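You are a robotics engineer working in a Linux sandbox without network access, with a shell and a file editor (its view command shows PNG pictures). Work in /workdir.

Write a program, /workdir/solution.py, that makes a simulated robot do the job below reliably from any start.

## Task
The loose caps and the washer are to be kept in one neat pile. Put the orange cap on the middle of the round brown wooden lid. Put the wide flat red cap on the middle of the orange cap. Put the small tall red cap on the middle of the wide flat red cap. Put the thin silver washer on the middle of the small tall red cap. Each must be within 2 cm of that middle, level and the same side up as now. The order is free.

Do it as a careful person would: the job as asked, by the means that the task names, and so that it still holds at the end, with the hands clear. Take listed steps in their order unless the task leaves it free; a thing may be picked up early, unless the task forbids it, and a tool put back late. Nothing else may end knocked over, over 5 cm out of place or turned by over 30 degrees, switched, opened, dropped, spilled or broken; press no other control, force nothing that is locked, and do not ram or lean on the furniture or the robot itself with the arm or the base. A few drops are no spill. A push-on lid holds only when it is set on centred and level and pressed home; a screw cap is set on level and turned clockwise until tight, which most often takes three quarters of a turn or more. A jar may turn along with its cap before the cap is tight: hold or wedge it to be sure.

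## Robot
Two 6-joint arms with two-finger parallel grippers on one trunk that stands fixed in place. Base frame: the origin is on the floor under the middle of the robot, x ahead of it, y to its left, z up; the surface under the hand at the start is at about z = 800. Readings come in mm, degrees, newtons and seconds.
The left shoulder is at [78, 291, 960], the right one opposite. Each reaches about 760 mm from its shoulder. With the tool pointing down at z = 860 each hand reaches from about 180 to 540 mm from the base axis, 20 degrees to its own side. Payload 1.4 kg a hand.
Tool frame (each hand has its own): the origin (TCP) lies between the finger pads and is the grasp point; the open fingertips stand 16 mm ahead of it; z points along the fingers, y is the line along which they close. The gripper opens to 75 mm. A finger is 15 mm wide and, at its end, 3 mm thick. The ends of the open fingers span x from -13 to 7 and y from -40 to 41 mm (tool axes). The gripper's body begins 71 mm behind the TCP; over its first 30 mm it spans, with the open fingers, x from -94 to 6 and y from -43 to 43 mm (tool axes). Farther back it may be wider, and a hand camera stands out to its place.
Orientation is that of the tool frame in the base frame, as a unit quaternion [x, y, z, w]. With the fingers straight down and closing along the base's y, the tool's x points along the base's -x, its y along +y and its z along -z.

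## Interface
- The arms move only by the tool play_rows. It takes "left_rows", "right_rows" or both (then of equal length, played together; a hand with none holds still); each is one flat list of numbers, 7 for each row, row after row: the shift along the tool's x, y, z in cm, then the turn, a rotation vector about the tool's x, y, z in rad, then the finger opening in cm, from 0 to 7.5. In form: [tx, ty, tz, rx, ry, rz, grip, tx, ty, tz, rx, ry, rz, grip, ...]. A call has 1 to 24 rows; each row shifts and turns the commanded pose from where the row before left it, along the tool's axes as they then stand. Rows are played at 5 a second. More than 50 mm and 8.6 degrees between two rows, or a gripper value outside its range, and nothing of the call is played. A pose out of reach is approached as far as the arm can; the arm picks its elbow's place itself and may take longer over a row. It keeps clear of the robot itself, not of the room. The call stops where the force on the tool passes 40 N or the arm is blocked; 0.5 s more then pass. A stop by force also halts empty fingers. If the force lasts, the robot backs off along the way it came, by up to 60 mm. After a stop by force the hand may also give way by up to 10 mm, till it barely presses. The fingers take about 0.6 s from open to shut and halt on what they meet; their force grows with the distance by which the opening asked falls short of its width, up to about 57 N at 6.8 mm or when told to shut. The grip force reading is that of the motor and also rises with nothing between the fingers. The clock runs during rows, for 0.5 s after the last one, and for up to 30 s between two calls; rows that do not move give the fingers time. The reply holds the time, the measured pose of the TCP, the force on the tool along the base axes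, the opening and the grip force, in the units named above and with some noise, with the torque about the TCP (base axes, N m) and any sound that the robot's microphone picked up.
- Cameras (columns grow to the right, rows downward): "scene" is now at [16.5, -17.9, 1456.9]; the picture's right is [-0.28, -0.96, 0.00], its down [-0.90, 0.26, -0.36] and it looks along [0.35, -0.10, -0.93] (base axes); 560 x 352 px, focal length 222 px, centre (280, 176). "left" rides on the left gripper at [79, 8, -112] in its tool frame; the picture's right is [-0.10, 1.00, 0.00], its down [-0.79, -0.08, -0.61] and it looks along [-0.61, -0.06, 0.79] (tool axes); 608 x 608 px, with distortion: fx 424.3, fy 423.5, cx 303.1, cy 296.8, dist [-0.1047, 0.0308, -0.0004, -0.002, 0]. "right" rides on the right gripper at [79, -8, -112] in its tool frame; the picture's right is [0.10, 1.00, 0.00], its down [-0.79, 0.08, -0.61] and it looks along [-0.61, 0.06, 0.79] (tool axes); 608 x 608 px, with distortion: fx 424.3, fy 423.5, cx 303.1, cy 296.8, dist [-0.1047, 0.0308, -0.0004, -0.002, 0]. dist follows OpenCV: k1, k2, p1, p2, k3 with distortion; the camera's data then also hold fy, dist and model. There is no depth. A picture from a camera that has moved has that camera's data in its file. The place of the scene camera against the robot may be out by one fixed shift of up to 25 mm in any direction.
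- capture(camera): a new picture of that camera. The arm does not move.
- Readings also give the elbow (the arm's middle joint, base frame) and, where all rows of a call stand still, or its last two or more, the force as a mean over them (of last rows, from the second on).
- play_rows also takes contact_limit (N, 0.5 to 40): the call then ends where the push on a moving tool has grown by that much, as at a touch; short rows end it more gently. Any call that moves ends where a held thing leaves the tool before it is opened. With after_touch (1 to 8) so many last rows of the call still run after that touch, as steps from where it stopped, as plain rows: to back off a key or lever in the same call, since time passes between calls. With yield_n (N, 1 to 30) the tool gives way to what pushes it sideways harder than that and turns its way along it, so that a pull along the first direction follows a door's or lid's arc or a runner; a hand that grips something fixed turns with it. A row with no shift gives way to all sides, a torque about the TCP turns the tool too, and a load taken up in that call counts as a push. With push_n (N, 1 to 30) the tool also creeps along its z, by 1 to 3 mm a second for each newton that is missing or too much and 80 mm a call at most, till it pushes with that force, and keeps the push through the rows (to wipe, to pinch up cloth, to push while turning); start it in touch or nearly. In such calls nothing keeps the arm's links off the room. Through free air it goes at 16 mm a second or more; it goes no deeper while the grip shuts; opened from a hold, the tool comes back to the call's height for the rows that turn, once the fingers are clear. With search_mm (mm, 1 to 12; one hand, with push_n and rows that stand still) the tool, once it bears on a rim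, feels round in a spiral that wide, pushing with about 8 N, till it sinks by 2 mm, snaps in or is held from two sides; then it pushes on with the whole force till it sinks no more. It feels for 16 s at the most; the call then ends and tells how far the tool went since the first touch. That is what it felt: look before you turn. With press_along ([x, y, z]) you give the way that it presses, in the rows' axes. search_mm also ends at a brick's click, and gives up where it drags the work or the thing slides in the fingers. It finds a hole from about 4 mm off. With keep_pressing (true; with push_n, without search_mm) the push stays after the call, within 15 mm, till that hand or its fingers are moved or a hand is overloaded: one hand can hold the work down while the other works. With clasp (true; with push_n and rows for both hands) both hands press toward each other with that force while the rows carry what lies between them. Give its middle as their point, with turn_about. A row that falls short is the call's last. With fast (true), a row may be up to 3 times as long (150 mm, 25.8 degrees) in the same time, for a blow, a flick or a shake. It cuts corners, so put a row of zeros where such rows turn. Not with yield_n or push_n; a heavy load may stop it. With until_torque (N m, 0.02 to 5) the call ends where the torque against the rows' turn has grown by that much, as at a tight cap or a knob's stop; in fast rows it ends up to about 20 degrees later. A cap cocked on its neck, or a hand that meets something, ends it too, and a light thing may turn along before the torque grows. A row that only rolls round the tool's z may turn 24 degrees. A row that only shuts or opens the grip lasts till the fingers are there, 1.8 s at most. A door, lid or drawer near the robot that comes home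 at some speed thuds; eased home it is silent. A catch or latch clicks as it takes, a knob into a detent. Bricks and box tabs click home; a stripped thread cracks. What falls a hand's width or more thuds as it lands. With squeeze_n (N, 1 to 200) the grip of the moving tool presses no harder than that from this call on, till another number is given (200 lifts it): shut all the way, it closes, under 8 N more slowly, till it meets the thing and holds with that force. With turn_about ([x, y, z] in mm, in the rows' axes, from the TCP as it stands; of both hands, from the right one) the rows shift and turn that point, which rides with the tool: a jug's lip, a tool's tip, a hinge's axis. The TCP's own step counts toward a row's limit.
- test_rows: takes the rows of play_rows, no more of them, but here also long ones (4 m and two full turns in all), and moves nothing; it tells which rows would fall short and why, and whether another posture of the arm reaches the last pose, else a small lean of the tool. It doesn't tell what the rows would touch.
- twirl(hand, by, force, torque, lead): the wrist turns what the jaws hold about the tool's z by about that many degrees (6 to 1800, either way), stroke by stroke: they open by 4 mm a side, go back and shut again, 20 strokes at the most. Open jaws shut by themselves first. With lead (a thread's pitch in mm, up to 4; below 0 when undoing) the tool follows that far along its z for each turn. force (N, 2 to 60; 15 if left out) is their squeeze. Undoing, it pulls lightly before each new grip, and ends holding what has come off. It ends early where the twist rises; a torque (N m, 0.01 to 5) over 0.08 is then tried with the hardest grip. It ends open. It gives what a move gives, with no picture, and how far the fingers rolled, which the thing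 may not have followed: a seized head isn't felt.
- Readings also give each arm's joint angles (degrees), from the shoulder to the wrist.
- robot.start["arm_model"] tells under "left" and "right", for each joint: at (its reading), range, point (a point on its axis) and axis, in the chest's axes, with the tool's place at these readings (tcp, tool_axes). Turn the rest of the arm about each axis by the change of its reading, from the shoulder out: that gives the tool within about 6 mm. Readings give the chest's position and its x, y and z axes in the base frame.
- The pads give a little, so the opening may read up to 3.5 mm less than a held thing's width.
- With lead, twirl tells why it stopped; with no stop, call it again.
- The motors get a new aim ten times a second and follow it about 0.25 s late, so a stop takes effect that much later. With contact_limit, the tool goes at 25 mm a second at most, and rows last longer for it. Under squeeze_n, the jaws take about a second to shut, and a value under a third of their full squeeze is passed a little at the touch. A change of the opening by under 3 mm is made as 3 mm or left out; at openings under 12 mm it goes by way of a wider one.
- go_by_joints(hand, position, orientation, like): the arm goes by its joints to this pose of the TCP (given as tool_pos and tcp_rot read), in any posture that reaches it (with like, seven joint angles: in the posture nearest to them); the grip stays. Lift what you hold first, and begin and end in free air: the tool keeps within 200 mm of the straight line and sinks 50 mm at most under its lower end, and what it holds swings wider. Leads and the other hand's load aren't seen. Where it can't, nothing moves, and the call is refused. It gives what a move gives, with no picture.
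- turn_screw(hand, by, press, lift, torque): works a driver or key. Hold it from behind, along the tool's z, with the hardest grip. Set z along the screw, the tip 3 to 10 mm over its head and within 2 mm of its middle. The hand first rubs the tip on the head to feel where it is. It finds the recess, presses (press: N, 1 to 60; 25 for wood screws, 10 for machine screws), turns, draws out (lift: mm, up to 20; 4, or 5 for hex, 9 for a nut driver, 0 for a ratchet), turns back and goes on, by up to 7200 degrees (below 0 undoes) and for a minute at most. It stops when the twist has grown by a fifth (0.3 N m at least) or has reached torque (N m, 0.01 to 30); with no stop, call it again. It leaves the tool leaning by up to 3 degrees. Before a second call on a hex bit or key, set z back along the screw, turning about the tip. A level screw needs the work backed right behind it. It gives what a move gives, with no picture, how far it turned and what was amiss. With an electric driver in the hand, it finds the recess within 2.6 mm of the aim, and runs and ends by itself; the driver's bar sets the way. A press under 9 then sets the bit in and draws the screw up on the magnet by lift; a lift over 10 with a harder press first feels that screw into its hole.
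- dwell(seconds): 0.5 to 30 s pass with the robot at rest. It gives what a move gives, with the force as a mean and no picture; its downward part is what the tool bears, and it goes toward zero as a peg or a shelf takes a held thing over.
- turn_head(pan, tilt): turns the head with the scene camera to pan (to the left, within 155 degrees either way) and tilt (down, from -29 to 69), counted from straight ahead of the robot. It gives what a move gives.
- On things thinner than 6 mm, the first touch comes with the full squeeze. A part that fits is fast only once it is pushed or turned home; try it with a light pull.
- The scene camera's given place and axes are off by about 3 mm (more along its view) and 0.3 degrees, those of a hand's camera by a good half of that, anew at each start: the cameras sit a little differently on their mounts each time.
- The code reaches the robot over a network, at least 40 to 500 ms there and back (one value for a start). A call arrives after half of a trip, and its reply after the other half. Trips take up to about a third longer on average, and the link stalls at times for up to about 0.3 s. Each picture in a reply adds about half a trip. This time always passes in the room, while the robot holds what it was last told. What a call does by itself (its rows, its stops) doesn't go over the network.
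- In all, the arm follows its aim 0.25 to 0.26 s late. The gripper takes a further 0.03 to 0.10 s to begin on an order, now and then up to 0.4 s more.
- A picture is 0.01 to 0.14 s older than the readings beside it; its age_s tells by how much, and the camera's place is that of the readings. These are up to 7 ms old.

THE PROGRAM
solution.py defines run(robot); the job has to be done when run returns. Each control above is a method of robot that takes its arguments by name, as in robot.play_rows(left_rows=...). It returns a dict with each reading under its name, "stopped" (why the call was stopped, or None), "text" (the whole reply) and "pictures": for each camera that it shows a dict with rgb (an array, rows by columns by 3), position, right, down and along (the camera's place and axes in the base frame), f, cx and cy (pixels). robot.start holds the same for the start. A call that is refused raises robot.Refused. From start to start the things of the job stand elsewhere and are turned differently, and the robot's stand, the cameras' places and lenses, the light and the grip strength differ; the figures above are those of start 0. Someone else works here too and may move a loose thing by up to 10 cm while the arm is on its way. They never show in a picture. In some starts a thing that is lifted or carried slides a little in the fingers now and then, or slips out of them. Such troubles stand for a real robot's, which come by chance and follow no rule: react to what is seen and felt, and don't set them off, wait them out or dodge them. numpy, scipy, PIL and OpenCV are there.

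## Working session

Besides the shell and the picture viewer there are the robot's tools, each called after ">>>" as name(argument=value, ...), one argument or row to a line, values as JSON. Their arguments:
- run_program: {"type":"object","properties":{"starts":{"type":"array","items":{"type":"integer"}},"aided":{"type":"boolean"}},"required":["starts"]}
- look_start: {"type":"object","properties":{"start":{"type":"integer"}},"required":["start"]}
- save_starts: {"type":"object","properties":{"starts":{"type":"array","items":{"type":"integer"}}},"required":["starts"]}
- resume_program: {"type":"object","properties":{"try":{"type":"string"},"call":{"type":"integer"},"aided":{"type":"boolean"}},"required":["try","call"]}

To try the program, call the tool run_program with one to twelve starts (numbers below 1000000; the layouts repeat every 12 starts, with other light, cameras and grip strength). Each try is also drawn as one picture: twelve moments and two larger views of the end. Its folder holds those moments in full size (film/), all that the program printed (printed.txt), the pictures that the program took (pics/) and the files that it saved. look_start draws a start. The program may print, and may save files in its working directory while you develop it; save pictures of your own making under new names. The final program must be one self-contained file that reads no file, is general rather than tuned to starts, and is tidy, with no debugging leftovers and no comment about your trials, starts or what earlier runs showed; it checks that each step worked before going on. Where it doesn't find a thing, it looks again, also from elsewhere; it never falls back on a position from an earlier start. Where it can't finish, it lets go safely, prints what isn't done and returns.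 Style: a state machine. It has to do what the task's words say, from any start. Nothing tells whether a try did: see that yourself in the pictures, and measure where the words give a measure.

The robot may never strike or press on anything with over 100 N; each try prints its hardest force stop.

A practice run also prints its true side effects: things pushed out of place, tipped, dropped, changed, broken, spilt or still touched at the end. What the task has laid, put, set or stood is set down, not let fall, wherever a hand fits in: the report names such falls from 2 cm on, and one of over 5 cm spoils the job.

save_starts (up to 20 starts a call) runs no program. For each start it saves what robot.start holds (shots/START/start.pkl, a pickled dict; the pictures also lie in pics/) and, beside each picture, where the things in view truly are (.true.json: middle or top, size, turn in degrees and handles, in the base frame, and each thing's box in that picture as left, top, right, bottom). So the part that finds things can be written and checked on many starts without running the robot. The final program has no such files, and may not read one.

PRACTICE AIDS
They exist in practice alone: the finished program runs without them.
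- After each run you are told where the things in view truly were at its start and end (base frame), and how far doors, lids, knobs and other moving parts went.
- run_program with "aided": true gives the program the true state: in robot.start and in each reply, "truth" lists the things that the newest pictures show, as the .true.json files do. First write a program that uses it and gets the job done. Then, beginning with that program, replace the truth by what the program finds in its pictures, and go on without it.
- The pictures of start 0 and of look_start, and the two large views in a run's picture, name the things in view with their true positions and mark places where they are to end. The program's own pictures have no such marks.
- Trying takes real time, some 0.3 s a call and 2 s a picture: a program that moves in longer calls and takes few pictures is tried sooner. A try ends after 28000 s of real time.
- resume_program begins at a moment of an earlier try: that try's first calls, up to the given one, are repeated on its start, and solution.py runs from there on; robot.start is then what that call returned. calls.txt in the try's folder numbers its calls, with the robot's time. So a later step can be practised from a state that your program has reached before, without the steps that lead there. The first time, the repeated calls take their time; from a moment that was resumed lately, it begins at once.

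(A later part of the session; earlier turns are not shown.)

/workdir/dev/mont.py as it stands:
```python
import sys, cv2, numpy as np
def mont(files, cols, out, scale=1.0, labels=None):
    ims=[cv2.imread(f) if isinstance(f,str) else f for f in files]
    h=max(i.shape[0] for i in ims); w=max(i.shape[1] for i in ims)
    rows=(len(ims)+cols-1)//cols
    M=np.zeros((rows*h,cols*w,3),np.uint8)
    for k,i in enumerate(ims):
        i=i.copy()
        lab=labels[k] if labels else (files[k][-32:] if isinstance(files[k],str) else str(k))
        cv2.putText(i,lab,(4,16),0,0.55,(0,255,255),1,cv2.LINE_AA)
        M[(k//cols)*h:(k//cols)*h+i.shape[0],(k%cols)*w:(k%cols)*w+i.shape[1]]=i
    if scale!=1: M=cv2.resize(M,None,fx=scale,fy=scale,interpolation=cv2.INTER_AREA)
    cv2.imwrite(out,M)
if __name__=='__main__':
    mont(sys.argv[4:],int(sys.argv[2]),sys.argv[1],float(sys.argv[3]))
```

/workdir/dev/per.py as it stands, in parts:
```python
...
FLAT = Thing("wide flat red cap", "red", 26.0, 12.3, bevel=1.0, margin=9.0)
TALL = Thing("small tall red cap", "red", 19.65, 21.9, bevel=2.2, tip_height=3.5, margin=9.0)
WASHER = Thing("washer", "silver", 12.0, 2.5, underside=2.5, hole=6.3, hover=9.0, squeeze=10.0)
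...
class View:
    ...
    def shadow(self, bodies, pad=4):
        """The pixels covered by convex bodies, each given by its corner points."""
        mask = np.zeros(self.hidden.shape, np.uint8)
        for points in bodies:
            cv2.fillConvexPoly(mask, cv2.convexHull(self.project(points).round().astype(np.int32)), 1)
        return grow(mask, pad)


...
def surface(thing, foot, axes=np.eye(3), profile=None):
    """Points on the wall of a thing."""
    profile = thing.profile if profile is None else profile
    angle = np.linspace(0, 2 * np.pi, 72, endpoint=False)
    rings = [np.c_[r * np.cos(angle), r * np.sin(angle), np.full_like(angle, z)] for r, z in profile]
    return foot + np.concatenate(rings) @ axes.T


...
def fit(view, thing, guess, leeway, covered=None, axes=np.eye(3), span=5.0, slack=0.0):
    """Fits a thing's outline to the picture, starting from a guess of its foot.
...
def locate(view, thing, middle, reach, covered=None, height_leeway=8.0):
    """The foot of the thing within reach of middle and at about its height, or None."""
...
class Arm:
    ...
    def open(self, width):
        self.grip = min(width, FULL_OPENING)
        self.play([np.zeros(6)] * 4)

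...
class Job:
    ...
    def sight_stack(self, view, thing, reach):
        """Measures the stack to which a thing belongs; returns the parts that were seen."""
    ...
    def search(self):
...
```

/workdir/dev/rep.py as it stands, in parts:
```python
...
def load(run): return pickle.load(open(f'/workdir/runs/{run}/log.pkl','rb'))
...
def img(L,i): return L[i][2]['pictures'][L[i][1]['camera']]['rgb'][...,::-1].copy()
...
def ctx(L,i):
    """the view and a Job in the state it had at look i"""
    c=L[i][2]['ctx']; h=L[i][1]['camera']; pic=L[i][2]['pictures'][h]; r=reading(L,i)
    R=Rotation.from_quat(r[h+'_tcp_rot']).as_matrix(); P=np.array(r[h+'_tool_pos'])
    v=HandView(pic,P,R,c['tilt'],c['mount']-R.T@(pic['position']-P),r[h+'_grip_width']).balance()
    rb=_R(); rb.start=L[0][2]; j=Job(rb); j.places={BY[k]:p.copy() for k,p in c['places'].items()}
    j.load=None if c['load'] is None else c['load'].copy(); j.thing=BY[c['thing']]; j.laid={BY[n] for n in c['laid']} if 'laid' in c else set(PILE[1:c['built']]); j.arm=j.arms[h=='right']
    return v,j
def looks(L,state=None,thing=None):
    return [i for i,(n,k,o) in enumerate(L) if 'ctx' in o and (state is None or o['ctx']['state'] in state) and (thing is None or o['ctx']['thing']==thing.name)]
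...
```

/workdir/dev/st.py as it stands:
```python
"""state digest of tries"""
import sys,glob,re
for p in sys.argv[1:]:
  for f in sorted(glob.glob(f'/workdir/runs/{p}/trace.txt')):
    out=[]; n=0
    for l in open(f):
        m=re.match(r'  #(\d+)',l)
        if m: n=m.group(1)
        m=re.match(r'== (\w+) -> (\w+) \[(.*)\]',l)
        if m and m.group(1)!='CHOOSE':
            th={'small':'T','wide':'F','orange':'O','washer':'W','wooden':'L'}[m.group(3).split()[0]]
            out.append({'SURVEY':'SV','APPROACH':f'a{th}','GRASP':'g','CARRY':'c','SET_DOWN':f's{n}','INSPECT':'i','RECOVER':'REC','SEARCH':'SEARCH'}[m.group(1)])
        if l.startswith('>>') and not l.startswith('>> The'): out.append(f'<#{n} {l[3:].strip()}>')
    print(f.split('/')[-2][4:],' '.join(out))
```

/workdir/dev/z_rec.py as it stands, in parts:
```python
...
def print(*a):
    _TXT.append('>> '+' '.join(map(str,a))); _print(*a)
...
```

>>> run_program(
  starts=[212,213,214,215,216,217,218,219,220,221,222,223],
)

```text
start 212: the program ran to its end; ended at 201 s after 151 calls; force stops 0; side effects: none; picture: runs/013_start212/film.png
truly, at the start (base frame, mm): lid middle [500.0, -150.0, 823.0], turned -90.0 degrees; wooden lid middle [338.0, -40.0, 819.0], turned -62.0 degrees; tin cap middle [440.0, 100.0, 806.0], turned -90.0 degrees; lid middle [480.0, -10.0, 811.0], turned -90.0 degrees; washer middle [288.0, -288.0, 801.0], turned 128.0 degrees; brake pad middle [538.0, -455.0, 806.0], turned -120.0 degrees; screwdriver middle [581.0, -316.0, 810.0], turned 150.0 degrees; flanged cup middle [711.0, -165.0, 905.0], turned -82.0 degrees; brake pad middle [665.0, -428.0, 806.0], turned 173.0 degrees; oily cotton waste middle [639.0, 173.0, 819.0]; valve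 body middle [710.0, -165.0, 841.0], turned -70.0 degrees; brake pad middle [672.0, -492.0, 806.0], turned -168.0 degrees
truly, at the end (base frame, mm): lid middle [335.0, -42.0, 861.0], turned -66.0 degrees; wooden lid middle [338.0, -40.0, 819.0], turned -62.0 degrees; tin cap middle [334.0, -43.0, 889.0], turned -142.0 degrees; lid middle [336.0, -40.0, 906.0], turned -70.0 degrees; washer middle [336.0, -40.0, 919.0], turned 157.0 degrees; brake pad middle [538.0, -455.0, 806.0], turned -120.0 degrees; pale cotton waste middle [616.0, 374.0, 825.0]; wire brush middle [515.0, -650.0, 820.0], turned -86.0 degrees; screwdriver middle [581.0, -316.0, 810.0], turned 150.0 degrees
The orange cap lies 4 mm from the middle of the wooden lid.
The wide flat red cap lies 2 mm from the middle of the orange cap.
The small tall red cap lies 1 mm from the middle of the wide flat red cap.
The washer lies 1 mm from the middle of the small tall red cap.

start 213: the program ran to its end; ended at 207 s after 150 calls; force stops 0; side effects: none; picture: runs/013_start213/film.png
truly, at the start (base frame, mm): lid middle [500.0, -150.0, 823.0], turned -90.0 degrees; wooden lid middle [345.0, -74.0, 819.0], turned 38.0 degrees; tin cap middle [440.0, 100.0, 806.0], turned -90.0 degrees; lid middle [480.0, -10.0, 811.0], turned -90.0 degrees; washer middle [258.0, -219.0, 801.0], turned -96.0 degrees; plaster chip middle [576.0, 249.0, 802.0], turned -60.0 degrees; oily cotton waste middle [639.0, 173.0, 819.0]; brake pad middle [538.0, -455.0, 806.0], turned -120.0 degrees; screwdriver middle [581.0, -316.0, 810.0], turned 150.0 degrees; flanged cup middle [711.0, -165.0, 905.0], turned -82.0 degrees
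truly, at the end (base frame, mm): lid middle [342.0, -77.0, 861.0], turned -70.0 degrees; wooden lid middle [345.0, -74.0, 819.0], turned 38.0 degrees; tin cap middle [341.0, -76.0, 889.0], turned -113.0 degrees; lid middle [343.0, -74.0, 906.0], turned -74.0 degrees; washer middle [343.0, -76.0, 919.0], turned -77.0 degrees; brake pad middle [538.0, -455.0, 806.0], turned -120.0 degrees; pale cotton waste middle [616.0, 374.0, 825.0]; wire brush middle [515.0, -650.0, 820.0], turned -86.0 degrees; screwdriver middle [581.0, -316.0, 810.0], turned 150.0 degrees
The orange cap lies 4 mm from the middle of the wooden lid.
The wide flat red cap lies 1 mm from the middle of the orange cap.
The small tall red cap lies 1 mm from the middle of the wide flat red cap.
The washer lies 2 mm from the middle of the small tall red cap.

start 214: the program ran to its end; ended at 249 s after 172 calls; force stops 0; side effects: none; picture: runs/013_start214/film.png
truly, at the start (base frame, mm): lid middle [550.0, -50.0, 823.0], turned -90.0 degrees; wooden lid middle [326.0, 50.0, 819.0], turned 132.0 degrees; tin cap middle [490.0, 200.0, 806.0], turned -90.0 degrees; lid middle [530.0, 90.0, 811.0], turned -90.0 degrees; washer middle [482.0, -170.0, 801.0], turned -89.0 degrees; brake pad middle [588.0, -355.0, 806.0], turned -120.0 degrees; screwdriver middle [631.0, -216.0, 810.0], turned 150.0 degrees; oily cotton waste middle [689.0, 273.0, 819.0]
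truly, at the end (base frame, mm): lid middle [321.0, 54.0, 861.0], turned -53.0 degrees; wooden lid middle [326.0, 50.0, 819.0], turned 132.0 degrees; tin cap middle [322.0, 55.0, 889.0], turned -120.0 degrees; lid middle [325.0, 55.0, 906.0], turned -64.0 degrees; washer middle [327.0, 56.0, 919.0], turned -61.0 degrees; wire brush middle [565.0, -550.0, 820.0], turned -86.0 degrees; brake pad middle [588.0, -355.0, 806.0], turned -120.0 degrees
truly, parts that move: degreaser spray trigger turns from 0 (shut) to 20 (open) degrees: -0 at the start, -0 to -0 on the way, -0 at the end
The orange cap lies 7 mm from the middle of the wooden lid.
The wide flat red cap lies 3 mm from the middle of the orange cap.
The small tall red cap lies 1 mm from the middle of the wide flat red cap.
The washer lies 5 mm from the middle of the small tall red cap.

start 215: the program ran to its end; ended at 291 s after 193 calls; force stops 0; side effects: none; picture: runs/013_start215/film.png
truly, at the start (base frame, mm): lid middle [550.0, -100.0, 823.0], turned -90.0 degrees; wooden lid middle [387.0, -4.0, 819.0], turned 81.0 degrees; tin cap middle [490.0, 150.0, 806.0], turned -90.0 degrees; lid middle [530.0, 40.0, 811.0], turned -90.0 degrees; washer middle [373.0, -253.0, 801.0], turned 17.0 degrees; brake pad middle [588.0, -405.0, 806.0], turned -120.0 degrees
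truly, at the end (base frame, mm): lid middle [387.0, -3.0, 861.0], turned -69.0 degrees; wooden lid middle [387.0, -4.0, 819.0], turned 81.0 degrees; tin cap middle [384.0, -3.0, 889.0], turned -114.0 degrees; lid middle [376.0, -2.0, 906.0], turned -80.0 degrees; washer middle [375.0, 2.0, 919.0], turned 36.0 degrees; brake pad middle [588.0, -405.0, 806.0], turned -120.0 degrees; wire brush middle [565.0, -600.0, 820.0], turned -86.0 degrees
The orange cap lies 0 mm from the middle of the wooden lid.
The wide flat red cap lies 1 mm from the middle of the orange cap.
The small tall red cap lies 2 mm from the middle of the wide flat red cap.
The washer lies 10 mm from the middle of the small tall red cap.

start 216: the program ran to its end; ended at 243 s after 152 calls; force stops 0; side effects: none; picture: runs/013_start216/film.png
truly, at the start (base frame, mm): lid middle [500.0, -50.0, 823.0], turned -90.0 degrees; wooden lid middle [315.0, 65.0, 819.0], turned 80.0 degrees; tin cap middle [440.0, 200.0, 806.0], turned -90.0 degrees; lid middle [480.0, 90.0, 811.0], turned -90.0 degrees; washer middle [342.0, -246.0, 801.0], turned 25.0 degrees; brake pad middle [538.0, -355.0, 806.0], turned -120.0 degrees; screwdriver middle [581.0, -216.0, 810.0], turned 150.0 degrees; flanged cup middle [711.0, -65.0, 905.0], turned -82.0 degrees; brake pad middle [665.0, -328.0, 806.0], turned 173.0 degrees
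truly, at the end (base frame, mm): lid middle [313.0, 64.0, 861.0], turned -67.0 degrees; wooden lid middle [315.0, 65.0, 819.0], turned 80.0 degrees; tin cap middle [311.0, 65.0, 889.0], turned -118.0 degrees; lid middle [311.0, 67.0, 906.0], turned -76.0 degrees; washer middle [309.0, 67.0, 919.0], turned 57.0 degrees; brake pad middle [538.0, -355.0, 806.0], turned -120.0 degrees; wire brush middle [515.0, -550.0, 820.0], turned -86.0 degrees; pale cotton waste middle [616.0, 474.0, 825.0]; nut middle [614.0, -565.0, 818.0], turned -50.0 degrees
truly, parts that move: degreaser spray trigger turns from 0 (shut) to 20 (open) degrees: -0 at the start, -0 to -0 on the way, -0 at the end
The orange cap lies 2 mm from the middle of the wooden lid.
The wide flat red cap lies 2 mm from the middle of the orange cap.
The small tall red cap lies 3 mm from the middle of the wide flat red cap.
The washer lies 2 mm from the middle of the small tall red cap.

start 217: the program ran to its end; ended at 240 s after 158 calls; force stops 0; side effects: none; picture: runs/013_start217/film.png
truly, at the start (base frame, mm): lid middle [500.0, -100.0, 823.0], turned -90.0 degrees; wooden lid middle [302.0, -151.0, 819.0], turned 26.0 degrees; tin cap middle [440.0, 150.0, 806.0], turned -90.0 degrees; lid middle [480.0, 40.0, 811.0], turned -90.0 degrees; washer middle [416.0, -89.0, 801.0], turned -38.0 degrees; brake pad middle [538.0, -405.0, 806.0], turned -120.0 degrees; screwdriver middle [581.0, -266.0, 810.0], turned 150.0 degrees; flanged cup middle [711.0, -115.0, 905.0], turned -82.0 degrees; flake of brake lining middle [548.0, 345.0, 801.0], turned -82.0 degrees; oily cotton waste middle [639.0, 223.0, 819.0]
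truly, at the end (base frame, mm): lid middle [301.0, -153.0, 861.0], turned -50.0 degrees; wooden lid middle [302.0, -151.0, 819.0], turned 26.0 degrees; tin cap middle [300.0, -153.0, 889.0], turned -130.0 degrees; lid middle [301.0, -152.0, 906.0], turned -48.0 degrees; washer middle [301.0, -153.0, 919.0], turned 13.0 degrees; brake pad middle [538.0, -405.0, 806.0], turned -120.0 degrees; wire brush middle [515.0, -600.0, 820.0], turned -86.0 degrees; pale cotton waste middle [616.0, 424.0, 825.0]; screwdriver middle [581.0, -266.0, 810.0], turned 150.0 degrees
truly, parts that move: degreaser spray trigger turns from 0 (shut) to 20 (open) degrees: -0 at the start, -0 to -0 on the way, -0 at the end
The orange cap lies 3 mm from the middle of the wooden lid.
The wide flat red cap lies 1 mm from the middle of the orange cap.
The small tall red cap lies 1 mm from the middle of the wide flat red cap.
The washer lies 2 mm from the middle of the small tall red cap.

start 218: the program ran to its end; ended at 215 s after 158 calls; force stops 0; side effects: none; picture: runs/013_start218/film.png
truly, at the start (base frame, mm): lid middle [550.0, -50.0, 823.0], turned -90.0 degrees; wooden lid middle [321.0, 28.0, 819.0], turned -18.0 degrees; tin cap middle [490.0, 200.0, 806.0], turned -90.0 degrees; lid middle [530.0, 90.0, 811.0], turned -90.0 degrees; washer middle [343.0, -148.0, 801.0], turned 19.0 degrees; oily cotton waste middle [689.0, 273.0, 819.0]
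truly, at the end (base frame, mm): lid middle [319.0, 25.0, 861.0], turned -64.0 degrees; wooden lid middle [321.0, 28.0, 819.0], turned -18.0 degrees; tin cap middle [318.0, 26.0, 889.0], turned -148.0 degrees; lid middle [319.0, 26.0, 906.0], turned -52.0 degrees; washer middle [320.0, 25.0, 919.0], turned 83.0 degrees; brake pad middle [588.0, -355.0, 806.0], turned -120.0 degrees; wire brush middle [565.0, -550.0, 820.0], turned -86.0 degrees; degreaser spray trigger middle [577.0, -716.0, 1025.0], turned to -0.0 degrees (shut 0.0, open 20.0)
truly, parts that move: degreaser spray trigger turns from 0 (shut) to 20 (open) degrees: -0 at the start, -0 to -0 on the way, -0 at the end
The orange cap lies 3 mm from the middle of the wooden lid.
The wide flat red cap lies 2 mm from the middle of the orange cap.
The small tall red cap lies 3 mm from the middle of the wide flat red cap.
The washer lies 2 mm from the middle of the small tall red cap.

start 219: the program ran to its end; ended at 218 s after 151 calls; force stops 0; side effects: none; picture: runs/013_start219/film.png
truly, at the start (base frame, mm): lid middle [500.0, -100.0, 823.0], turned -90.0 degrees; wooden lid middle [283.0, 82.0, 819.0], turned -180.0 degrees; tin cap middle [440.0, 150.0, 806.0], turned -90.0 degrees; lid middle [480.0, 40.0, 811.0], turned -90.0 degrees; washer middle [408.0, -226.0, 801.0], turned 158.0 degrees; flake of brake lining middle [548.0, 345.0, 801.0], turned -82.0 degrees; oily cotton waste middle [639.0, 223.0, 819.0]; brake pad middle [538.0, -405.0, 806.0], turned -120.0 degrees; screwdriver middle [581.0, -266.0, 810.0], turned 150.0 degrees; flanged cup middle [711.0, -115.0, 905.0], turned -82.0 degrees
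truly, at the end (base frame, mm): lid middle [282.0, 81.0, 861.0], turned -41.0 degrees; wooden lid middle [283.0, 82.0, 819.0], turned -180.0 degrees; tin cap middle [279.0, 82.0, 889.0], turned -113.0 degrees; lid middle [281.0, 84.0, 906.0], turned -70.0 degrees; washer middle [279.0, 84.0, 919.0], turned -161.0 degrees; brake pad middle [538.0, -405.0, 806.0], turned -120.0 degrees; wire brush middle [515.0, -600.0, 820.0], turned -86.0 degrees; pale cotton waste middle [616.0, 424.0, 825.0]; screwdriver middle [581.0, -266.0, 810.0], turned 150.0 degrees; nut middle [614.0, -615.0, 818.0], turned -50.0 degrees
The orange cap lies 2 mm from the middle of the wooden lid.
The wide flat red cap lies 3 mm from the middle of the orange cap.
The small tall red cap lies 1 mm from the middle of the wide flat red cap.
The washer lies 2 mm from the middle of the small tall red cap.

start 220: the program ran to its end; ended at 218 s after 147 calls; force stops 0; side effects: none; picture: runs/013_start220/film.png
truly, at the start (base frame, mm): lid middle [500.0, -100.0, 823.0], turned -90.0 degrees; wooden lid middle [275.0, 54.0, 819.0], turned -9.0 degrees; tin cap middle [440.0, 150.0, 806.0], turned -90.0 degrees; lid middle [480.0, 40.0, 811.0], turned -90.0 degrees; washer middle [338.0, -183.0, 801.0], turned 42.0 degrees; brake pad middle [538.0, -405.0, 806.0], turned -120.0 degrees; screwdriver middle [581.0, -266.0, 810.0], turned 150.0 degrees; flanged cup middle [711.0, -115.0, 905.0], turned -82.0 degrees; valve body middle [711.0, -115.0, 841.0], turned -70.0 degrees; flake of brake lining middle [548.0, 345.0, 801.0], turned -82.0 degrees
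truly, at the end (base frame, mm): lid middle [273.0, 52.0, 861.0], turned -58.0 degrees; wooden lid middle [275.0, 54.0, 819.0], turned -9.0 degrees; tin cap middle [272.0, 54.0, 889.0], turned -118.0 degrees; lid middle [272.0, 56.0, 906.0], turned -12.0 degrees; washer middle [272.0, 56.0, 919.0], turned 73.0 degrees; brake pad middle [538.0, -405.0, 806.0], turned -120.0 degrees; wire brush middle [515.0, -600.0, 820.0], turned -86.0 degrees; pale cotton waste middle [616.0, 424.0, 825.0]; degreaser spray trigger middle [527.0, -766.0, 1025.0], turned to -0.0 degrees (shut 0.0, open 20.0); screwdriver middle [581.0, -266.0, 810.0], turned 150.0 degrees; nut middle [614.0, -615.0, 818.0], turned -50.0 degrees
truly, parts that move: degreaser spray trigger turns from 0 (shut) to 20 (open) degrees: -0 at the start, -0 to -0 on the way, -0 at the end
The orange cap lies 2 mm from the middle of the wooden lid.
The wide flat red cap lies 3 mm from the middle of the orange cap.
The small tall red cap lies 2 mm from the middle of the wide flat red cap.
The washer lies 1 mm from the middle of the small tall red cap.

start 221: the program ran to its end; ended at 241 s after 146 calls; force stops 0; side effects: none; picture: runs/013_start221/film.png
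truly, at the start (base frame, mm): lid middle [500.0, -150.0, 823.0], turned -90.0 degrees; wooden lid middle [295.0, 62.0, 819.0], turned -13.0 degrees; tin cap middle [440.0, 100.0, 806.0], turned -90.0 degrees; lid middle [480.0, -10.0, 811.0], turned -90.0 degrees; washer middle [399.0, -189.0, 801.0], turned 32.0 degrees; plaster chip middle [576.0, 249.0, 802.0], turned -60.0 degrees; oily cotton waste middle [639.0, 173.0, 819.0]; brake pad middle [538.0, -455.0, 806.0], turned -120.0 degrees; screwdriver middle [581.0, -316.0, 810.0], turned 150.0 degrees; flanged cup middle [711.0, -165.0, 905.0], turned -82.0 degrees
truly, at the end (base frame, mm): lid middle [293.0, 60.0, 861.0], turned -53.0 degrees; wooden lid middle [295.0, 62.0, 819.0], turned -13.0 degrees; tin cap middle [292.0, 61.0, 889.0], turned -106.0 degrees; lid middle [291.0, 63.0, 906.0], turned -85.0 degrees; washer middle [291.0, 64.0, 919.0], turned 61.0 degrees; brake pad middle [538.0, -455.0, 806.0], turned -120.0 degrees; pale cotton waste middle [616.0, 374.0, 825.0]; wire brush middle [515.0, -650.0, 820.0], turned -86.0 degrees; screwdriver middle [581.0, -316.0, 810.0], turned 150.0 degrees
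The orange cap lies 2 mm from the middle of the wooden lid.
The wide flat red cap lies 2 mm from the middle of the orange cap.
The small tall red cap lies 2 mm from the middle of the wide flat red cap.
The washer lies 2 mm from the middle of the small tall red cap.

start 222: the program ran to its end; ended at 253 s after 144 calls; force stops 0; side effects: none; picture: runs/013_start222/film.png
truly, at the start (base frame, mm): lid middle [500.0, -150.0, 823.0], turned -90.0 degrees; wooden lid middle [307.0, -19.0, 819.0], turned -47.0 degrees; tin cap middle [440.0, 100.0, 806.0], turned -90.0 degrees; lid middle [480.0, -10.0, 811.0], turned -90.0 degrees; washer middle [274.0, -252.0, 801.0], turned 147.0 degrees; brake pad middle [538.0, -455.0, 806.0], turned -120.0 degrees; screwdriver middle [581.0, -316.0, 810.0], turned 150.0 degrees; flanged cup middle [711.0, -165.0, 905.0], turned -82.0 degrees; oily cotton waste middle [639.0, 173.0, 819.0]; brake pad middle [665.0, -428.0, 806.0], turned 173.0 degrees; valve body middle [710.0, -165.0, 841.0], turned -70.0 degrees
truly, at the end (base frame, mm): lid middle [306.0, -21.0, 861.0], turned -56.0 degrees; wooden lid middle [307.0, -19.0, 819.0], turned -47.0 degrees; tin cap middle [304.0, -22.0, 889.0], turned -129.0 degrees; lid middle [303.0, -20.0, 906.0], turned 89.0 degrees; washer middle [304.0, -21.0, 919.0], turned -97.0 degrees; brake pad middle [538.0, -455.0, 806.0], turned -120.0 degrees; wire brush middle [515.0, -650.0, 820.0], turned -86.0 degrees; pale cotton waste middle [616.0, 374.0, 825.0]; screwdriver middle [581.0, -316.0, 810.0], turned 150.0 degrees
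The orange cap lies 2 mm from the middle of the wooden lid.
The wide flat red cap lies 1 mm from the middle of the orange cap.
The small tall red cap lies 3 mm from the middle of the wide flat red cap.
The washer lies 0 mm from the middle of the small tall red cap.

start 223: the program ran to its end; ended at 228 s after 150 calls; force stops 0; side effects: none; picture: runs/013_start223/film.png
truly, at the start (base frame, mm): lid middle [500.0, -150.0, 823.0], turned -90.0 degrees; wooden lid middle [262.0, -96.0, 819.0], turned -99.0 degrees; tin cap middle [440.0, 100.0, 806.0], turned -90.0 degrees; lid middle [480.0, -10.0, 811.0], turned -90.0 degrees; washer middle [417.0, -152.0, 801.0], turned 103.0 degrees; brake pad middle [538.0, -455.0, 806.0], turned -120.0 degrees; plaster chip middle [576.0, 249.0, 802.0], turned -60.0 degrees; screwdriver middle [581.0, -316.0, 810.0], turned 150.0 degrees; flanged cup middle [711.0, -165.0, 905.0], turned -82.0 degrees; oily cotton waste middle [639.0, 173.0, 819.0]
truly, at the end (base frame, mm): lid middle [261.0, -97.0, 861.0], turned -54.0 degrees; wooden lid middle [262.0, -96.0, 819.0], turned -99.0 degrees; tin cap middle [261.0, -95.0, 889.0], turned -125.0 degrees; lid middle [261.0, -95.0, 906.0], turned -135.0 degrees; washer middle [262.0, -94.0, 919.0], turned 89.0 degrees; brake pad middle [538.0, -455.0, 806.0], turned -120.0 degrees; wire brush middle [515.0, -650.0, 820.0], turned -86.0 degrees; pale cotton waste middle [616.0, 374.0, 825.0]; screwdriver middle [581.0, -316.0, 810.0], turned 150.0 degrees
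The orange cap lies 1 mm from the middle of the wooden lid.
The wide flat red cap lies 4 mm from the middle of the orange cap.
The small tall red cap lies 2 mm from the middle of the wide flat red cap.
The washer lies 2 mm from the middle of the small tall red cap.
```

```bash
cd /workdir; python3 dev/st.py '013*'; ls runs/013_start215 runs/009_start100; grep -v "      err" runs/013_start215/trace.txt | tail -32 | cut -c1-150
```

```text
start212 SV aT g c s32 aW g c s55 i aO g c s81 i aF g c s114 i aT g c s144 i
start213 SV aT g c s33 aW g c s58 i aO g c s83 i aF g c s111 i aT g c s143 i
start214 SV aT g c s31 aW g c s56 i aO g c s81 i aO g c s106 i aF g c s136 i aT g c s165 i
start215 SV aT g c s32 aW g aW aT g c s73 aW g c s102 i aO g c s127 i aF g c s157 i aT g c s186 i
start216 SV aT g c s32 aW g c s62 i aO g c s85 i aF g c s115 i aT g c s145 i
start217 SV aT g c s31 aW g c s61 i aO g c s91 i aF g c s121 i aT g c s151 i
start218 SV aT g c s29 aW g c s61 i aO g c s85 i aF g c s121 i aT g c s151 i
start219 SV aT g c s32 aW g c s58 i aO g c s84 i aF g c s114 i aT g c s144 i
start220 SV aT g c s30 aW g c s55 i aO g c s81 i aF g c s111 i aT g c s140 i
start221 SV aT g c s31 aW g c s57 i aO g c s80 i aF g c s109 i aT g c s139 i
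start222 SV aT g c s31 aW g c s57 i aO g c s80 i aF g c s108 i aT g c s136 i
start223 SV aT g c s31 aW g c s58 i aO g c s84 i aF g c s113 i aT g c s143 i
runs/009_start100:
calls.txt
film
film.png
log.pkl
pics
printed.txt
solution.py
trace.txt

runs/013_start215:
calls.txt
film
film.png
log.pkl
pics
printed.txt
solution.py
trace.txt
  #185 t275.4 r n4 [379.5, -2.2, 915.1] w 50.9 gf 0.1 Fz 1.3 
  #186 t276.9 r n4 [378.7, -2.8, 952.0] w 50.9 gf 0.1 Fz -0.9 
== SET_DOWN -> CHOOSE [small tall red cap]
== CHOOSE -> INSPECT [washer]
  #187 t278.4 r n4 [344.0, -35.4, 975.5] w 74.9 gf 0.0 Fz 1.6 
  #188 capture {'camera': 'right'}
    fit orange [387.   -4.9 839.6] d [0.3 3.  0.5] 0.69 1.00
    fit washer [376.1   1.4 918.4] d [-0.3 -1.4  1.6] 1.00 1.00
    fit flat [385.2  -3.1 882.8] d [-2.7  0.3  0.2] 0.58 0.89
    fit wooden [386.9  -5.2 802.5] d [-5.2 -2.5  0. ] 0.81 1.00
    stack washer seen ['wooden lid', 'orange cap', 'wide flat red cap', 'washer']
  #189 t281.1 r n7 [355.2, -43.0, 975.3] w 74.9 gf 0.0 Fz 2.3 
  #190 capture {'camera': 'right'}
    fit orange [386.1  -5.4 838.9] d [-0.9  2.5 -0.8] 0.69 1.00
    fit washer [3.745e+02 3.000e-01 9.184e+02] d [ 1.3 -0.6  0.8] 1.00 1.00
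    fit flat [383.5  -3.4 882.3] d [2.2 0.2 0.3] 0.56 0.85
    fit wooden [386.1  -5.9 801.8] d [ 0.1 -6.1  0. ] 0.75 0.98
    stack washer seen ['wooden lid', 'orange cap', 'wide flat red cap', 'washer']
  #191 t285.0 r n13 [328.5, -19.6, 974.8] w 74.9 gf 0.0 Fz 2.5 
  #192 capture {'camera': 'right'}
    fit orange [385.8  -3.1 838.9] d [2.7 5.2 0. ] 0.69 0.98
    fit washer [374.    2.1 918.9] d [-0.1  1.6  0.4] 1.00 1.00
    fit flat [384.7  -2.3 882.1] d [ 1.5  1.9 -0.3] 0.64 1.00
    fit wooden [385.6  -3.3 801.8] d [-0.2  3.3 -0. ] 0.79 0.98
    stack washer seen ['wooden lid', 'orange cap', 'wide flat red cap', 'washer']
== INSPECT -> CHOOSE [washer]
== CHOOSE -> FINISH [washer]
  #193 t290.5 r n21 [246.4, -427.9, 1001.2] w 74.9 gf 0.0 Fz -1.9 
>> The orange cap lies 0 mm from the middle of the wooden lid.
>> The wide flat red cap lies 1 mm from the middle of the orange cap.
>> The small tall red cap lies 2 mm from the middle of the wide flat red cap.
>> The washer lies 10 mm from the middle of the small tall red cap.
```

```bash
cd /workdir; sed -n '/#170 /,/#187 /p' runs/013_start215/trace.txt | cut -c1-130; sed -n '/#66 /,/#91 /p' runs/013_start214/trace.txt | grep -v "   err" | cut -c1-130; cd dev;  python3 - <<'E'
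from rep import *
L=load('013_start215'); ims=[];lab=[]
for i in looks(L)[-6:]:
    v,j=ctx(L,i); im=img(L,i); ims.append(im); lab.append(f'#{i}')
mont(ims,3,'/tmp/m.png',0.7,lab)
E
```

```text
  #170 t255.4 r n1 [430.0, -201.0, 816.7] w 57.0 gf 0.0 Fz 1.8 
      err [-0.6  0.   0.6] [-0.   0.2 -0. ] 
  #171 t256.3 r n1 [430.1, -201.0, 816.4] w 57.0 gf 0.0 Fz 4.9 
      err [0.1 0.  3.2] [-0.2 -0.  -0. ] 
  #172 t257.2 r n1 [430.1, -201.2, 816.6] w 57.0 gf 0.2 Fz 3.3 
  #173 t258.2 r n1 [430.1, -202.3, 818.0] w 57.0 gf 0.1 Fz -3.8 
      err [ 0.  -1.1 -2.1] [ 0.2  0.1 -0.2] 
  #174 t261.3 r n6 [430.2, -201.8, 819.5] w 38.9 gf 16.0 Fz -0.4 
  #175 t262.4 r n2 [428.7, -202.3, 835.4] w 38.9 gf 15.7 Fz -2.8 
      err [-1.5 -0.5 -1.1] [ 0. -0. -0.] 
  #176 capture {'camera': 'right'}
    fit tall [ 432.  -200.9  815.3] d [ 1.   0.8 -1. ] 0.49 0.78
    load [ 1.7  0.6 20.3]
== GRASP -> CARRY [small tall red cap]
  #177 t267.3 r n18 [381.9, -10.8, 966.9] w 38.9 gf 16.2 Fz -1.6 
      err [1.5 0.8 2.6] [ 0.4 -0.2  0. ] 
  #178 capture {'camera': 'right'}
    fit tall [383.7  -8.7 947.1] d [-0.6 -0.9  0.3] 0.35 0.74
    load [ 2.6  0.3 19.8]
    fit orange [383.8  -1.8 839.2] d [-0.9  1.1 -0.1] 0.69 1.00
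    fit flat [ 3.813e+02 -7.000e-01  8.826e+02] d [ 2.7  2.1 -1.2] 0.82 1.00
    fit wooden [383.2  -2.4 802. ] d [-6.5 -5.9  0.1] 0.50 1.00
    stack wide flat red cap seen ['wooden lid', 'orange cap', 'wide flat red cap']
== CARRY -> SET_DOWN [small tall red cap]
  #179 t269.3 r n4 [380.3, -2.9, 929.0] w 38.9 gf 15.9 Fz 1.3 
      err [ 0.7 -0.3  0.2] [ 0.  -0.1  0.3] 
  #180 capture {'camera': 'right'}
    fit tall [379.   -3.7 909.6] d [-3.  -2.8  0.4] 0.00 0.00
    load [ 2.6  0.3 19.8]
    fit orange [383.7  -1.9 839.2] d [-0.   2.9 -0.1] 0.68 1.00
    fit flat [ 3.817e+02 -4.000e-01  8.822e+02] d [ 0.4  0.4 -0.4] 0.67 1.00
    fit wooden [382.9  -2.7 802. ] d [-6.3 -3.3  0.1] 0.54 1.00
    stack wide flat red cap seen ['wooden lid', 'orange cap', 'wide flat red cap']
  #181 t270.9 r n2 [379.6, -2.3, 917.8] w 38.9 gf 15.9 Fz 1.2 
      err [-0.3  0.1 -0.5] [-0.3  0.1  0.1] 
  #182 t271.9 r n1 [379.7, -2.4, 915.7] w 38.9 gf 15.7 Fz 3.7 
      err [ 0.1 -0.1  1.4] [0. 0. 0.] 
  #183 t272.8 r n1 [379.7, -2.3, 914.9] w 38.9 gf 15.7 Fz 4.3 
      err [0.  0.1 2.7] [-0. -0. -0.] 
  #184 t273.7 r n1 [379.4, -2.1, 915.3] w 38.9 gf 15.9 Fz 1.9 
  #185 t275.4 r n4 [379.5, -2.2, 915.1] w 50.9 gf 0.1 Fz 1.3 
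  #186 t276.9 r n4 [378.7, -2.8, 952.0] w 50.9 gf 0.1 Fz -0.9 
      err [-0.8 -0.6 -1.5] [-0.2  0.2 -0.3] 
== SET_DOWN -> CHOOSE [small tall red cap]
== CHOOSE -> INSPECT [washer]
  #187 t278.4 r n4 [344.0, -35.4, 975.5] w 74.9 gf 0.0 Fz 1.6 
  #66 t99.9 r n3 [554.2, -51.7, 846.7] w 75.1 gf 0.0 Fz 1.2 
  #67 t101.4 r n4 [554.5, -52.2, 825.7] w 75.1 gf 0.0 Fz 1.6 
  #68 t104.0 r n6 [553.8, -52.4, 823.5] w 60.8 gf 10.1 Fz 0.9 
  #69 t105.1 r n2 [554.2, -52.7, 836.7] w 60.8 gf 9.7 Fz -1.4 
  #70 capture {'camera': 'right'}
    fit orange [559.5 -51.4 807.4] d [ 1.9  0.7 -1.2] 0.43 0.63
    load [10.8 -0.  26.2]
== GRASP -> CARRY [orange cap]
  #71 t110.5 r n21 [314.3, 27.7, 911.1] w 60.8 gf 10.1 Fz -3.1 
  #72 capture {'camera': 'right'}
    fit orange [319.3  34.1 878.2] d [ 2.5  3.5 -4.7] 0.54 0.78
    load [ 9.5  0.2 32.5]
    fit wooden [327.5  49.6 796.2] d [ 4.5 11.6 -3.8] 0.51 1.00
    stack wooden lid seen ['wooden lid']
== CARRY -> SET_DOWN [orange cap]
  #73 t112.4 r n4 [322.6, 42.9, 883.8] w 60.8 gf 10.3 Fz -0.1 
  #74 capture {'camera': 'right'}
    fit orange [328.   50.5 850.5] d [ 0.5  1.1 -0.4] 0.51 0.74
    load [ 8.6  0.4 33.5]
    fit wooden [327.5  50.3 795.3] d [ 3.   9.6 -0.9] 0.53 1.00
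    stack wooden lid seen ['wooden lid']
  #75 t114.0 r n3 [321.2, 42.7, 870.4] w 60.8 gf 10.2 Fz 1.3 
  #76 t114.9 r n1 [321.7, 43.3, 866.7] w 60.8 gf 10.3 Fz 1.6 
  #77 t115.7 r n1 [321.2, 42.8, 863.7] w 60.8 gf 9.7 Fz 1.5 
  #78 t116.6 r n1 [322.2, 43.7, 862.5] w 60.8 gf 9.8 Fz 2.8 
  #79 t117.5 r n1 [322.9, 43.4, 862.6] w 60.8 gf 9.9 Fz 1.3 
  #80 t119.1 r n4 [322.3, 43.8, 862.5] w 74.9 gf 0.1 Fz 1.7 
  #81 t121.0 r n6 [322.3, 43.3, 912.8] w 74.9 gf 0.1 Fz -2.0 
== SET_DOWN -> CHOOSE [orange cap]
== CHOOSE -> INSPECT [orange cap]
  #82 t122.6 r n5 [299.0, 12.4, 934.6] w 74.9 gf 0.2 Fz 2.2 
  #83 capture {'camera': 'right'}
    fit orange [324.1  46.  832.8] d [ 1.8  3.8 -0.5] 1.00 1.00
    fit wooden [329.5  52.  794.8] d [ 0.2  4.  -0. ] 0.79 1.00
    stack orange cap seen ['wooden lid', 'orange cap']
== INSPECT -> CHOOSE [orange cap]
== CHOOSE -> APPROACH [orange cap]
    plan left lean 10 yaw -43.9 goal [329.5  52.  832.8] wooden lid
  #84 t129.1 r n23 [247.8, -430.5, 1000.8] w 74.9 gf 0.0 Fz -1.6 
  #85 t134.0 l n21 [341.3, 89.9, 999.0] w 75.1 gf 0.1 Fz -2.5 
  #86 capture {'camera': 'left'}
    fit orange [312.4  48.1 836.2] d [ 3.3 -0.9  3.4] 0.85 0.85
    fit wooden [313.   57.8 798.3] d [-1.8 -5.4  0.2] 0.56 1.00
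    stack wooden lid seen ['wooden lid', 'orange cap']
    fit orange [312.4  48.2 836.3] d [ 0.9  0.9 -0. ] 0.86 0.86
  #87 t135.9 l n4 [309.4, 52.8, 941.0] w 75.1 gf 0.1 Fz 2.4 
  #88 capture {'camera': 'left'}
    tilt True [-0.1 -4.3 -0. ] mount [ 0.3 -1.1  1.2]
    fit orange [322.8  49.4 833.4] d [ 3.4 -2.7 -2.9] 1.00 1.00
    plan left lean 15 yaw -43.6 goal [323.4  59.1 833.5] wooden lid
== APPROACH -> GRASP [orange cap]
  #89 t138.5 l n4 [321.7, 50.7, 905.6] w 75.1 gf 0.1 Fz 1.9 
  #90 capture {'camera': 'left'}
    fit orange [323.8  49.7 832.9] d [ 0.9 -2.7 -0.5] 1.00 1.00
  #91 t140.3 l n4 [322.7, 50.2, 885.4] w 75.1 gf 0.1 Fz 1.5 
```

View /tmp/m.png

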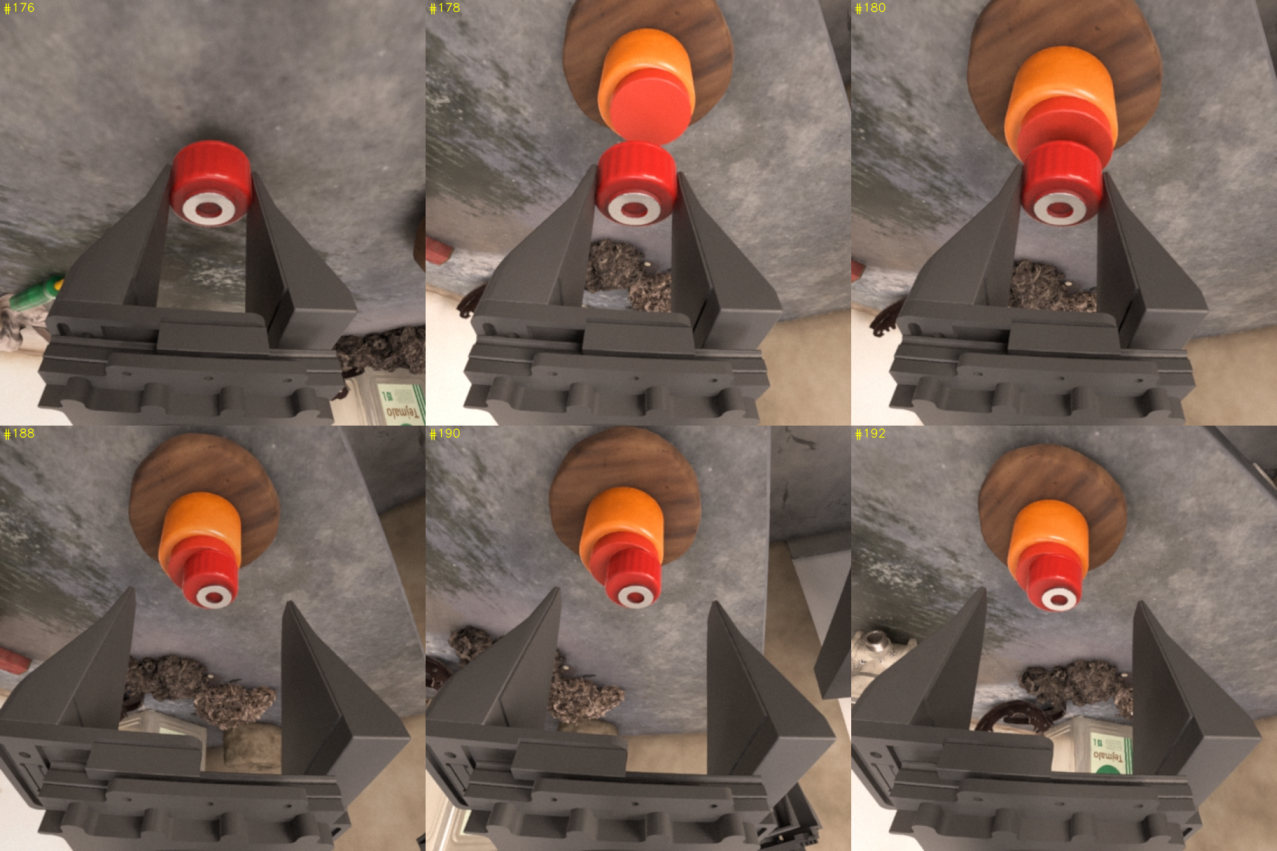

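```bash
cd /workdir; cat > dev/sl.py <<'E'
"""jumps of the load in the fingers, and whether the tall cap was seen at the end"""
import sys,glob,re,numpy as np
for p in sys.argv[1:]:
  for f in sorted(glob.glob(f'/workdir/runs/{p}/trace.txt')):
    cur=[];out=[];last='';w=[]
    for l in open(f):
        m=re.search(r' w ([\d.]+) gf ([\d.]+)',l)
        if m and float(m.group(2))>3: w.append(float(m.group(1)))
        if l.startswith('    load'): cur.append(np.array(re.search(r'\[(.*)\]',l).group(1).split(),float))
        if l.startswith('    stack'): last=l
        if l.startswith(('== SET_DOWN','== RECOVER')) and cur:
            d=np.diff(cur,axis=0) if len(cur)>1 else np.zeros((1,3)); k=np.linalg.norm(d,axis=1).argmax()
            if np.linalg.norm(d[k])>2.2 or np.ptp(w)>0.5: out.append(l.split('[')[1][:5]+str(d[k].round(0).astype(int).tolist())+(f'w{w[0]}>{w[-1]}' if np.ptp(w)>0.5 else ''))
            cur=[];w=[]
    print(f.split('/')[-2][4:],'' if 'tall' in last else 'NO-TALL',' '.join(out))
E
python3 dev/sl.py '012*' '013*'; echo; python3 dev/st.py '009*' | cut -c1-250
```

```text
start200 NO-TALL wide [1, -1, 0]w52.1>51.5
start201 NO-TALL orang[0, 0, 1]w62.6>62.0
start202 NO-TALL orang[4, 0, 3]
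start203 NO-TALL 
start204 NO-TALL 
start205 NO-TALL 
start206 NO-TALL small[2, 1, 1] orang[-2, 0, 4]
start207 NO-TALL washe[1, 0, -2]
start208  small[0, 0, -4]
start209  washe[1, 0, -2] wide [0, -2, 1]
start210 NO-TALL 
start211 NO-TALL 
start212 NO-TALL 
start213 NO-TALL 
start214 NO-TALL small[1, 0, -2] orang[-1, 0, 6] orang[-1, 0, 2]w62.1>61.4
start215 NO-TALL washe[2, 0, -3]
start216 NO-TALL small[0, 0, 2]
start217 NO-TALL 
start218 NO-TALL wide [-1, -1, 0]w52.1>51.4
start219 NO-TALL 
start220 NO-TALL 
start221 NO-TALL 
start222 NO-TALL orang[-2, 1, 1]w62.4>61.5
start223 NO-TALL 
Traceback (most recent call last):
  File "/workdir/dev/st.py", line 12, in <module>
    out.append({'SURVEY':'SV','APPROACH':f'a{th}','GRASP':'g','CARRY':'c','SET_DOWN':f's{n}','INSPECT':'i','RECOVER':'REC','SEARCH':'SEARCH'}[m.group(1)])
               ~~~~~~~~~~~~~~~~~~~~~~~~~~~~~~~~~~~~~~~~~~~~~~~~~~~~~~~~~~~~~~~~~~~~~~~~~~~~~~~~~~~~~~~~~~~~~~~~~~~~~~~~~~~~~~~~~~~~~~~~~~~~~~^^^^^^^^^^^^
KeyError: 'FINISH'
```

```bash
cd /workdir/dev; cat > t22.py <<'E'
from rep import *
TR={200:(1,1,2,-1),201:(2,2,-1,-1),202:(1,5,0,1),203:(0,2,-3,2),204:(0,3,0,-2),205:(1,2,0,-2),206:(1,1,1,1),207:(1,2,-3,0),208:(0,0,-2,-2),209:(1,3,0,-2),210:(1,3,0,0),211:(3,-1,3,-5),
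212:(2,3,0,0),213:(2,2,0,-2),214:(3,0,2,1),215:(-8,1,-1,4),216:(0,2,-2,0),217:(1,1,0,-1),218:(1,0,1,-1),219:(2,2,-2,0),220:(0,2,0,0),221:(-1,2,0,1),222:(-1,2,1,-1),223:(0,0,1,1)}
res={k:[] for k in 'ABCD'}
for s,tr in TR.items():
    L=load(f'{"012" if s<212 else "013"}_start{s}')
    i=[i for i in looks(L,state=('inspect',)) if len(L[i][2]['ctx']['laid'])==4][0]
    v,j=ctx(L,i); j.sight_stack(v,WASHER,60); F=j.places[FLAT]; W=j.places[WASHER]; g=np.r_[W[:2],F[2]+12.3]
    cf=v.shadow([surface(FLAT,F)]); cw=v.shadow([surface(WASHER,W)],1); cf2=v.shadow([surface(FLAT,F)],2)
    def ft(c):
        o=fit(v,TALL,g,(8,8,1.5),c,span=8); return o.foot if o.good else None
    for k,f in dict(A=locate(v,TALL,g,24,cf,1.5),B=ft(cf|cw),C=ft(cf),D=locate(v,TALL,g,24,cf2,1.5)).items():
        res[k].append(np.nan if f is None else np.hypot(*(f-F)[:2]-tr[:2]))
for k,r in res.items(): print(k,np.isfinite(r).sum(),np.array(r))
E
python3 t22.py
```

```text
A 20 [1.  0.8 0.6 1.5 1.5 1.8 nan 1.4 1.6 1.8 0.4 nan 1.8 1.2 nan nan 1.7 1.8 1.3 1.4 2.3 2.2 0.3 1.8]
B 23 [0.8 0.6 0.5 1.2 1.2 1.3 1.8 1.1 1.3 1.5 0.5 0.8 1.4 1.  1.4 nan 1.4 1.5 1.5 1.2 2.1 1.4 0.3 1.5]
C 19 [0.8 0.6 0.3 1.3 1.2 1.6 nan 1.2 1.3 1.5 0.2 nan 1.5 1.  nan nan 1.4 1.6 1.4 1.2 2.1 2.  0.4 nan]
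D 20 [1.  0.7 0.4 1.5 1.3 1.8 nan 1.4 1.5 1.8 0.4 nan 1.6 1.2 nan nan 1.6 2.2 1.4 1.3 2.2 2.  0.3 1.8]
```

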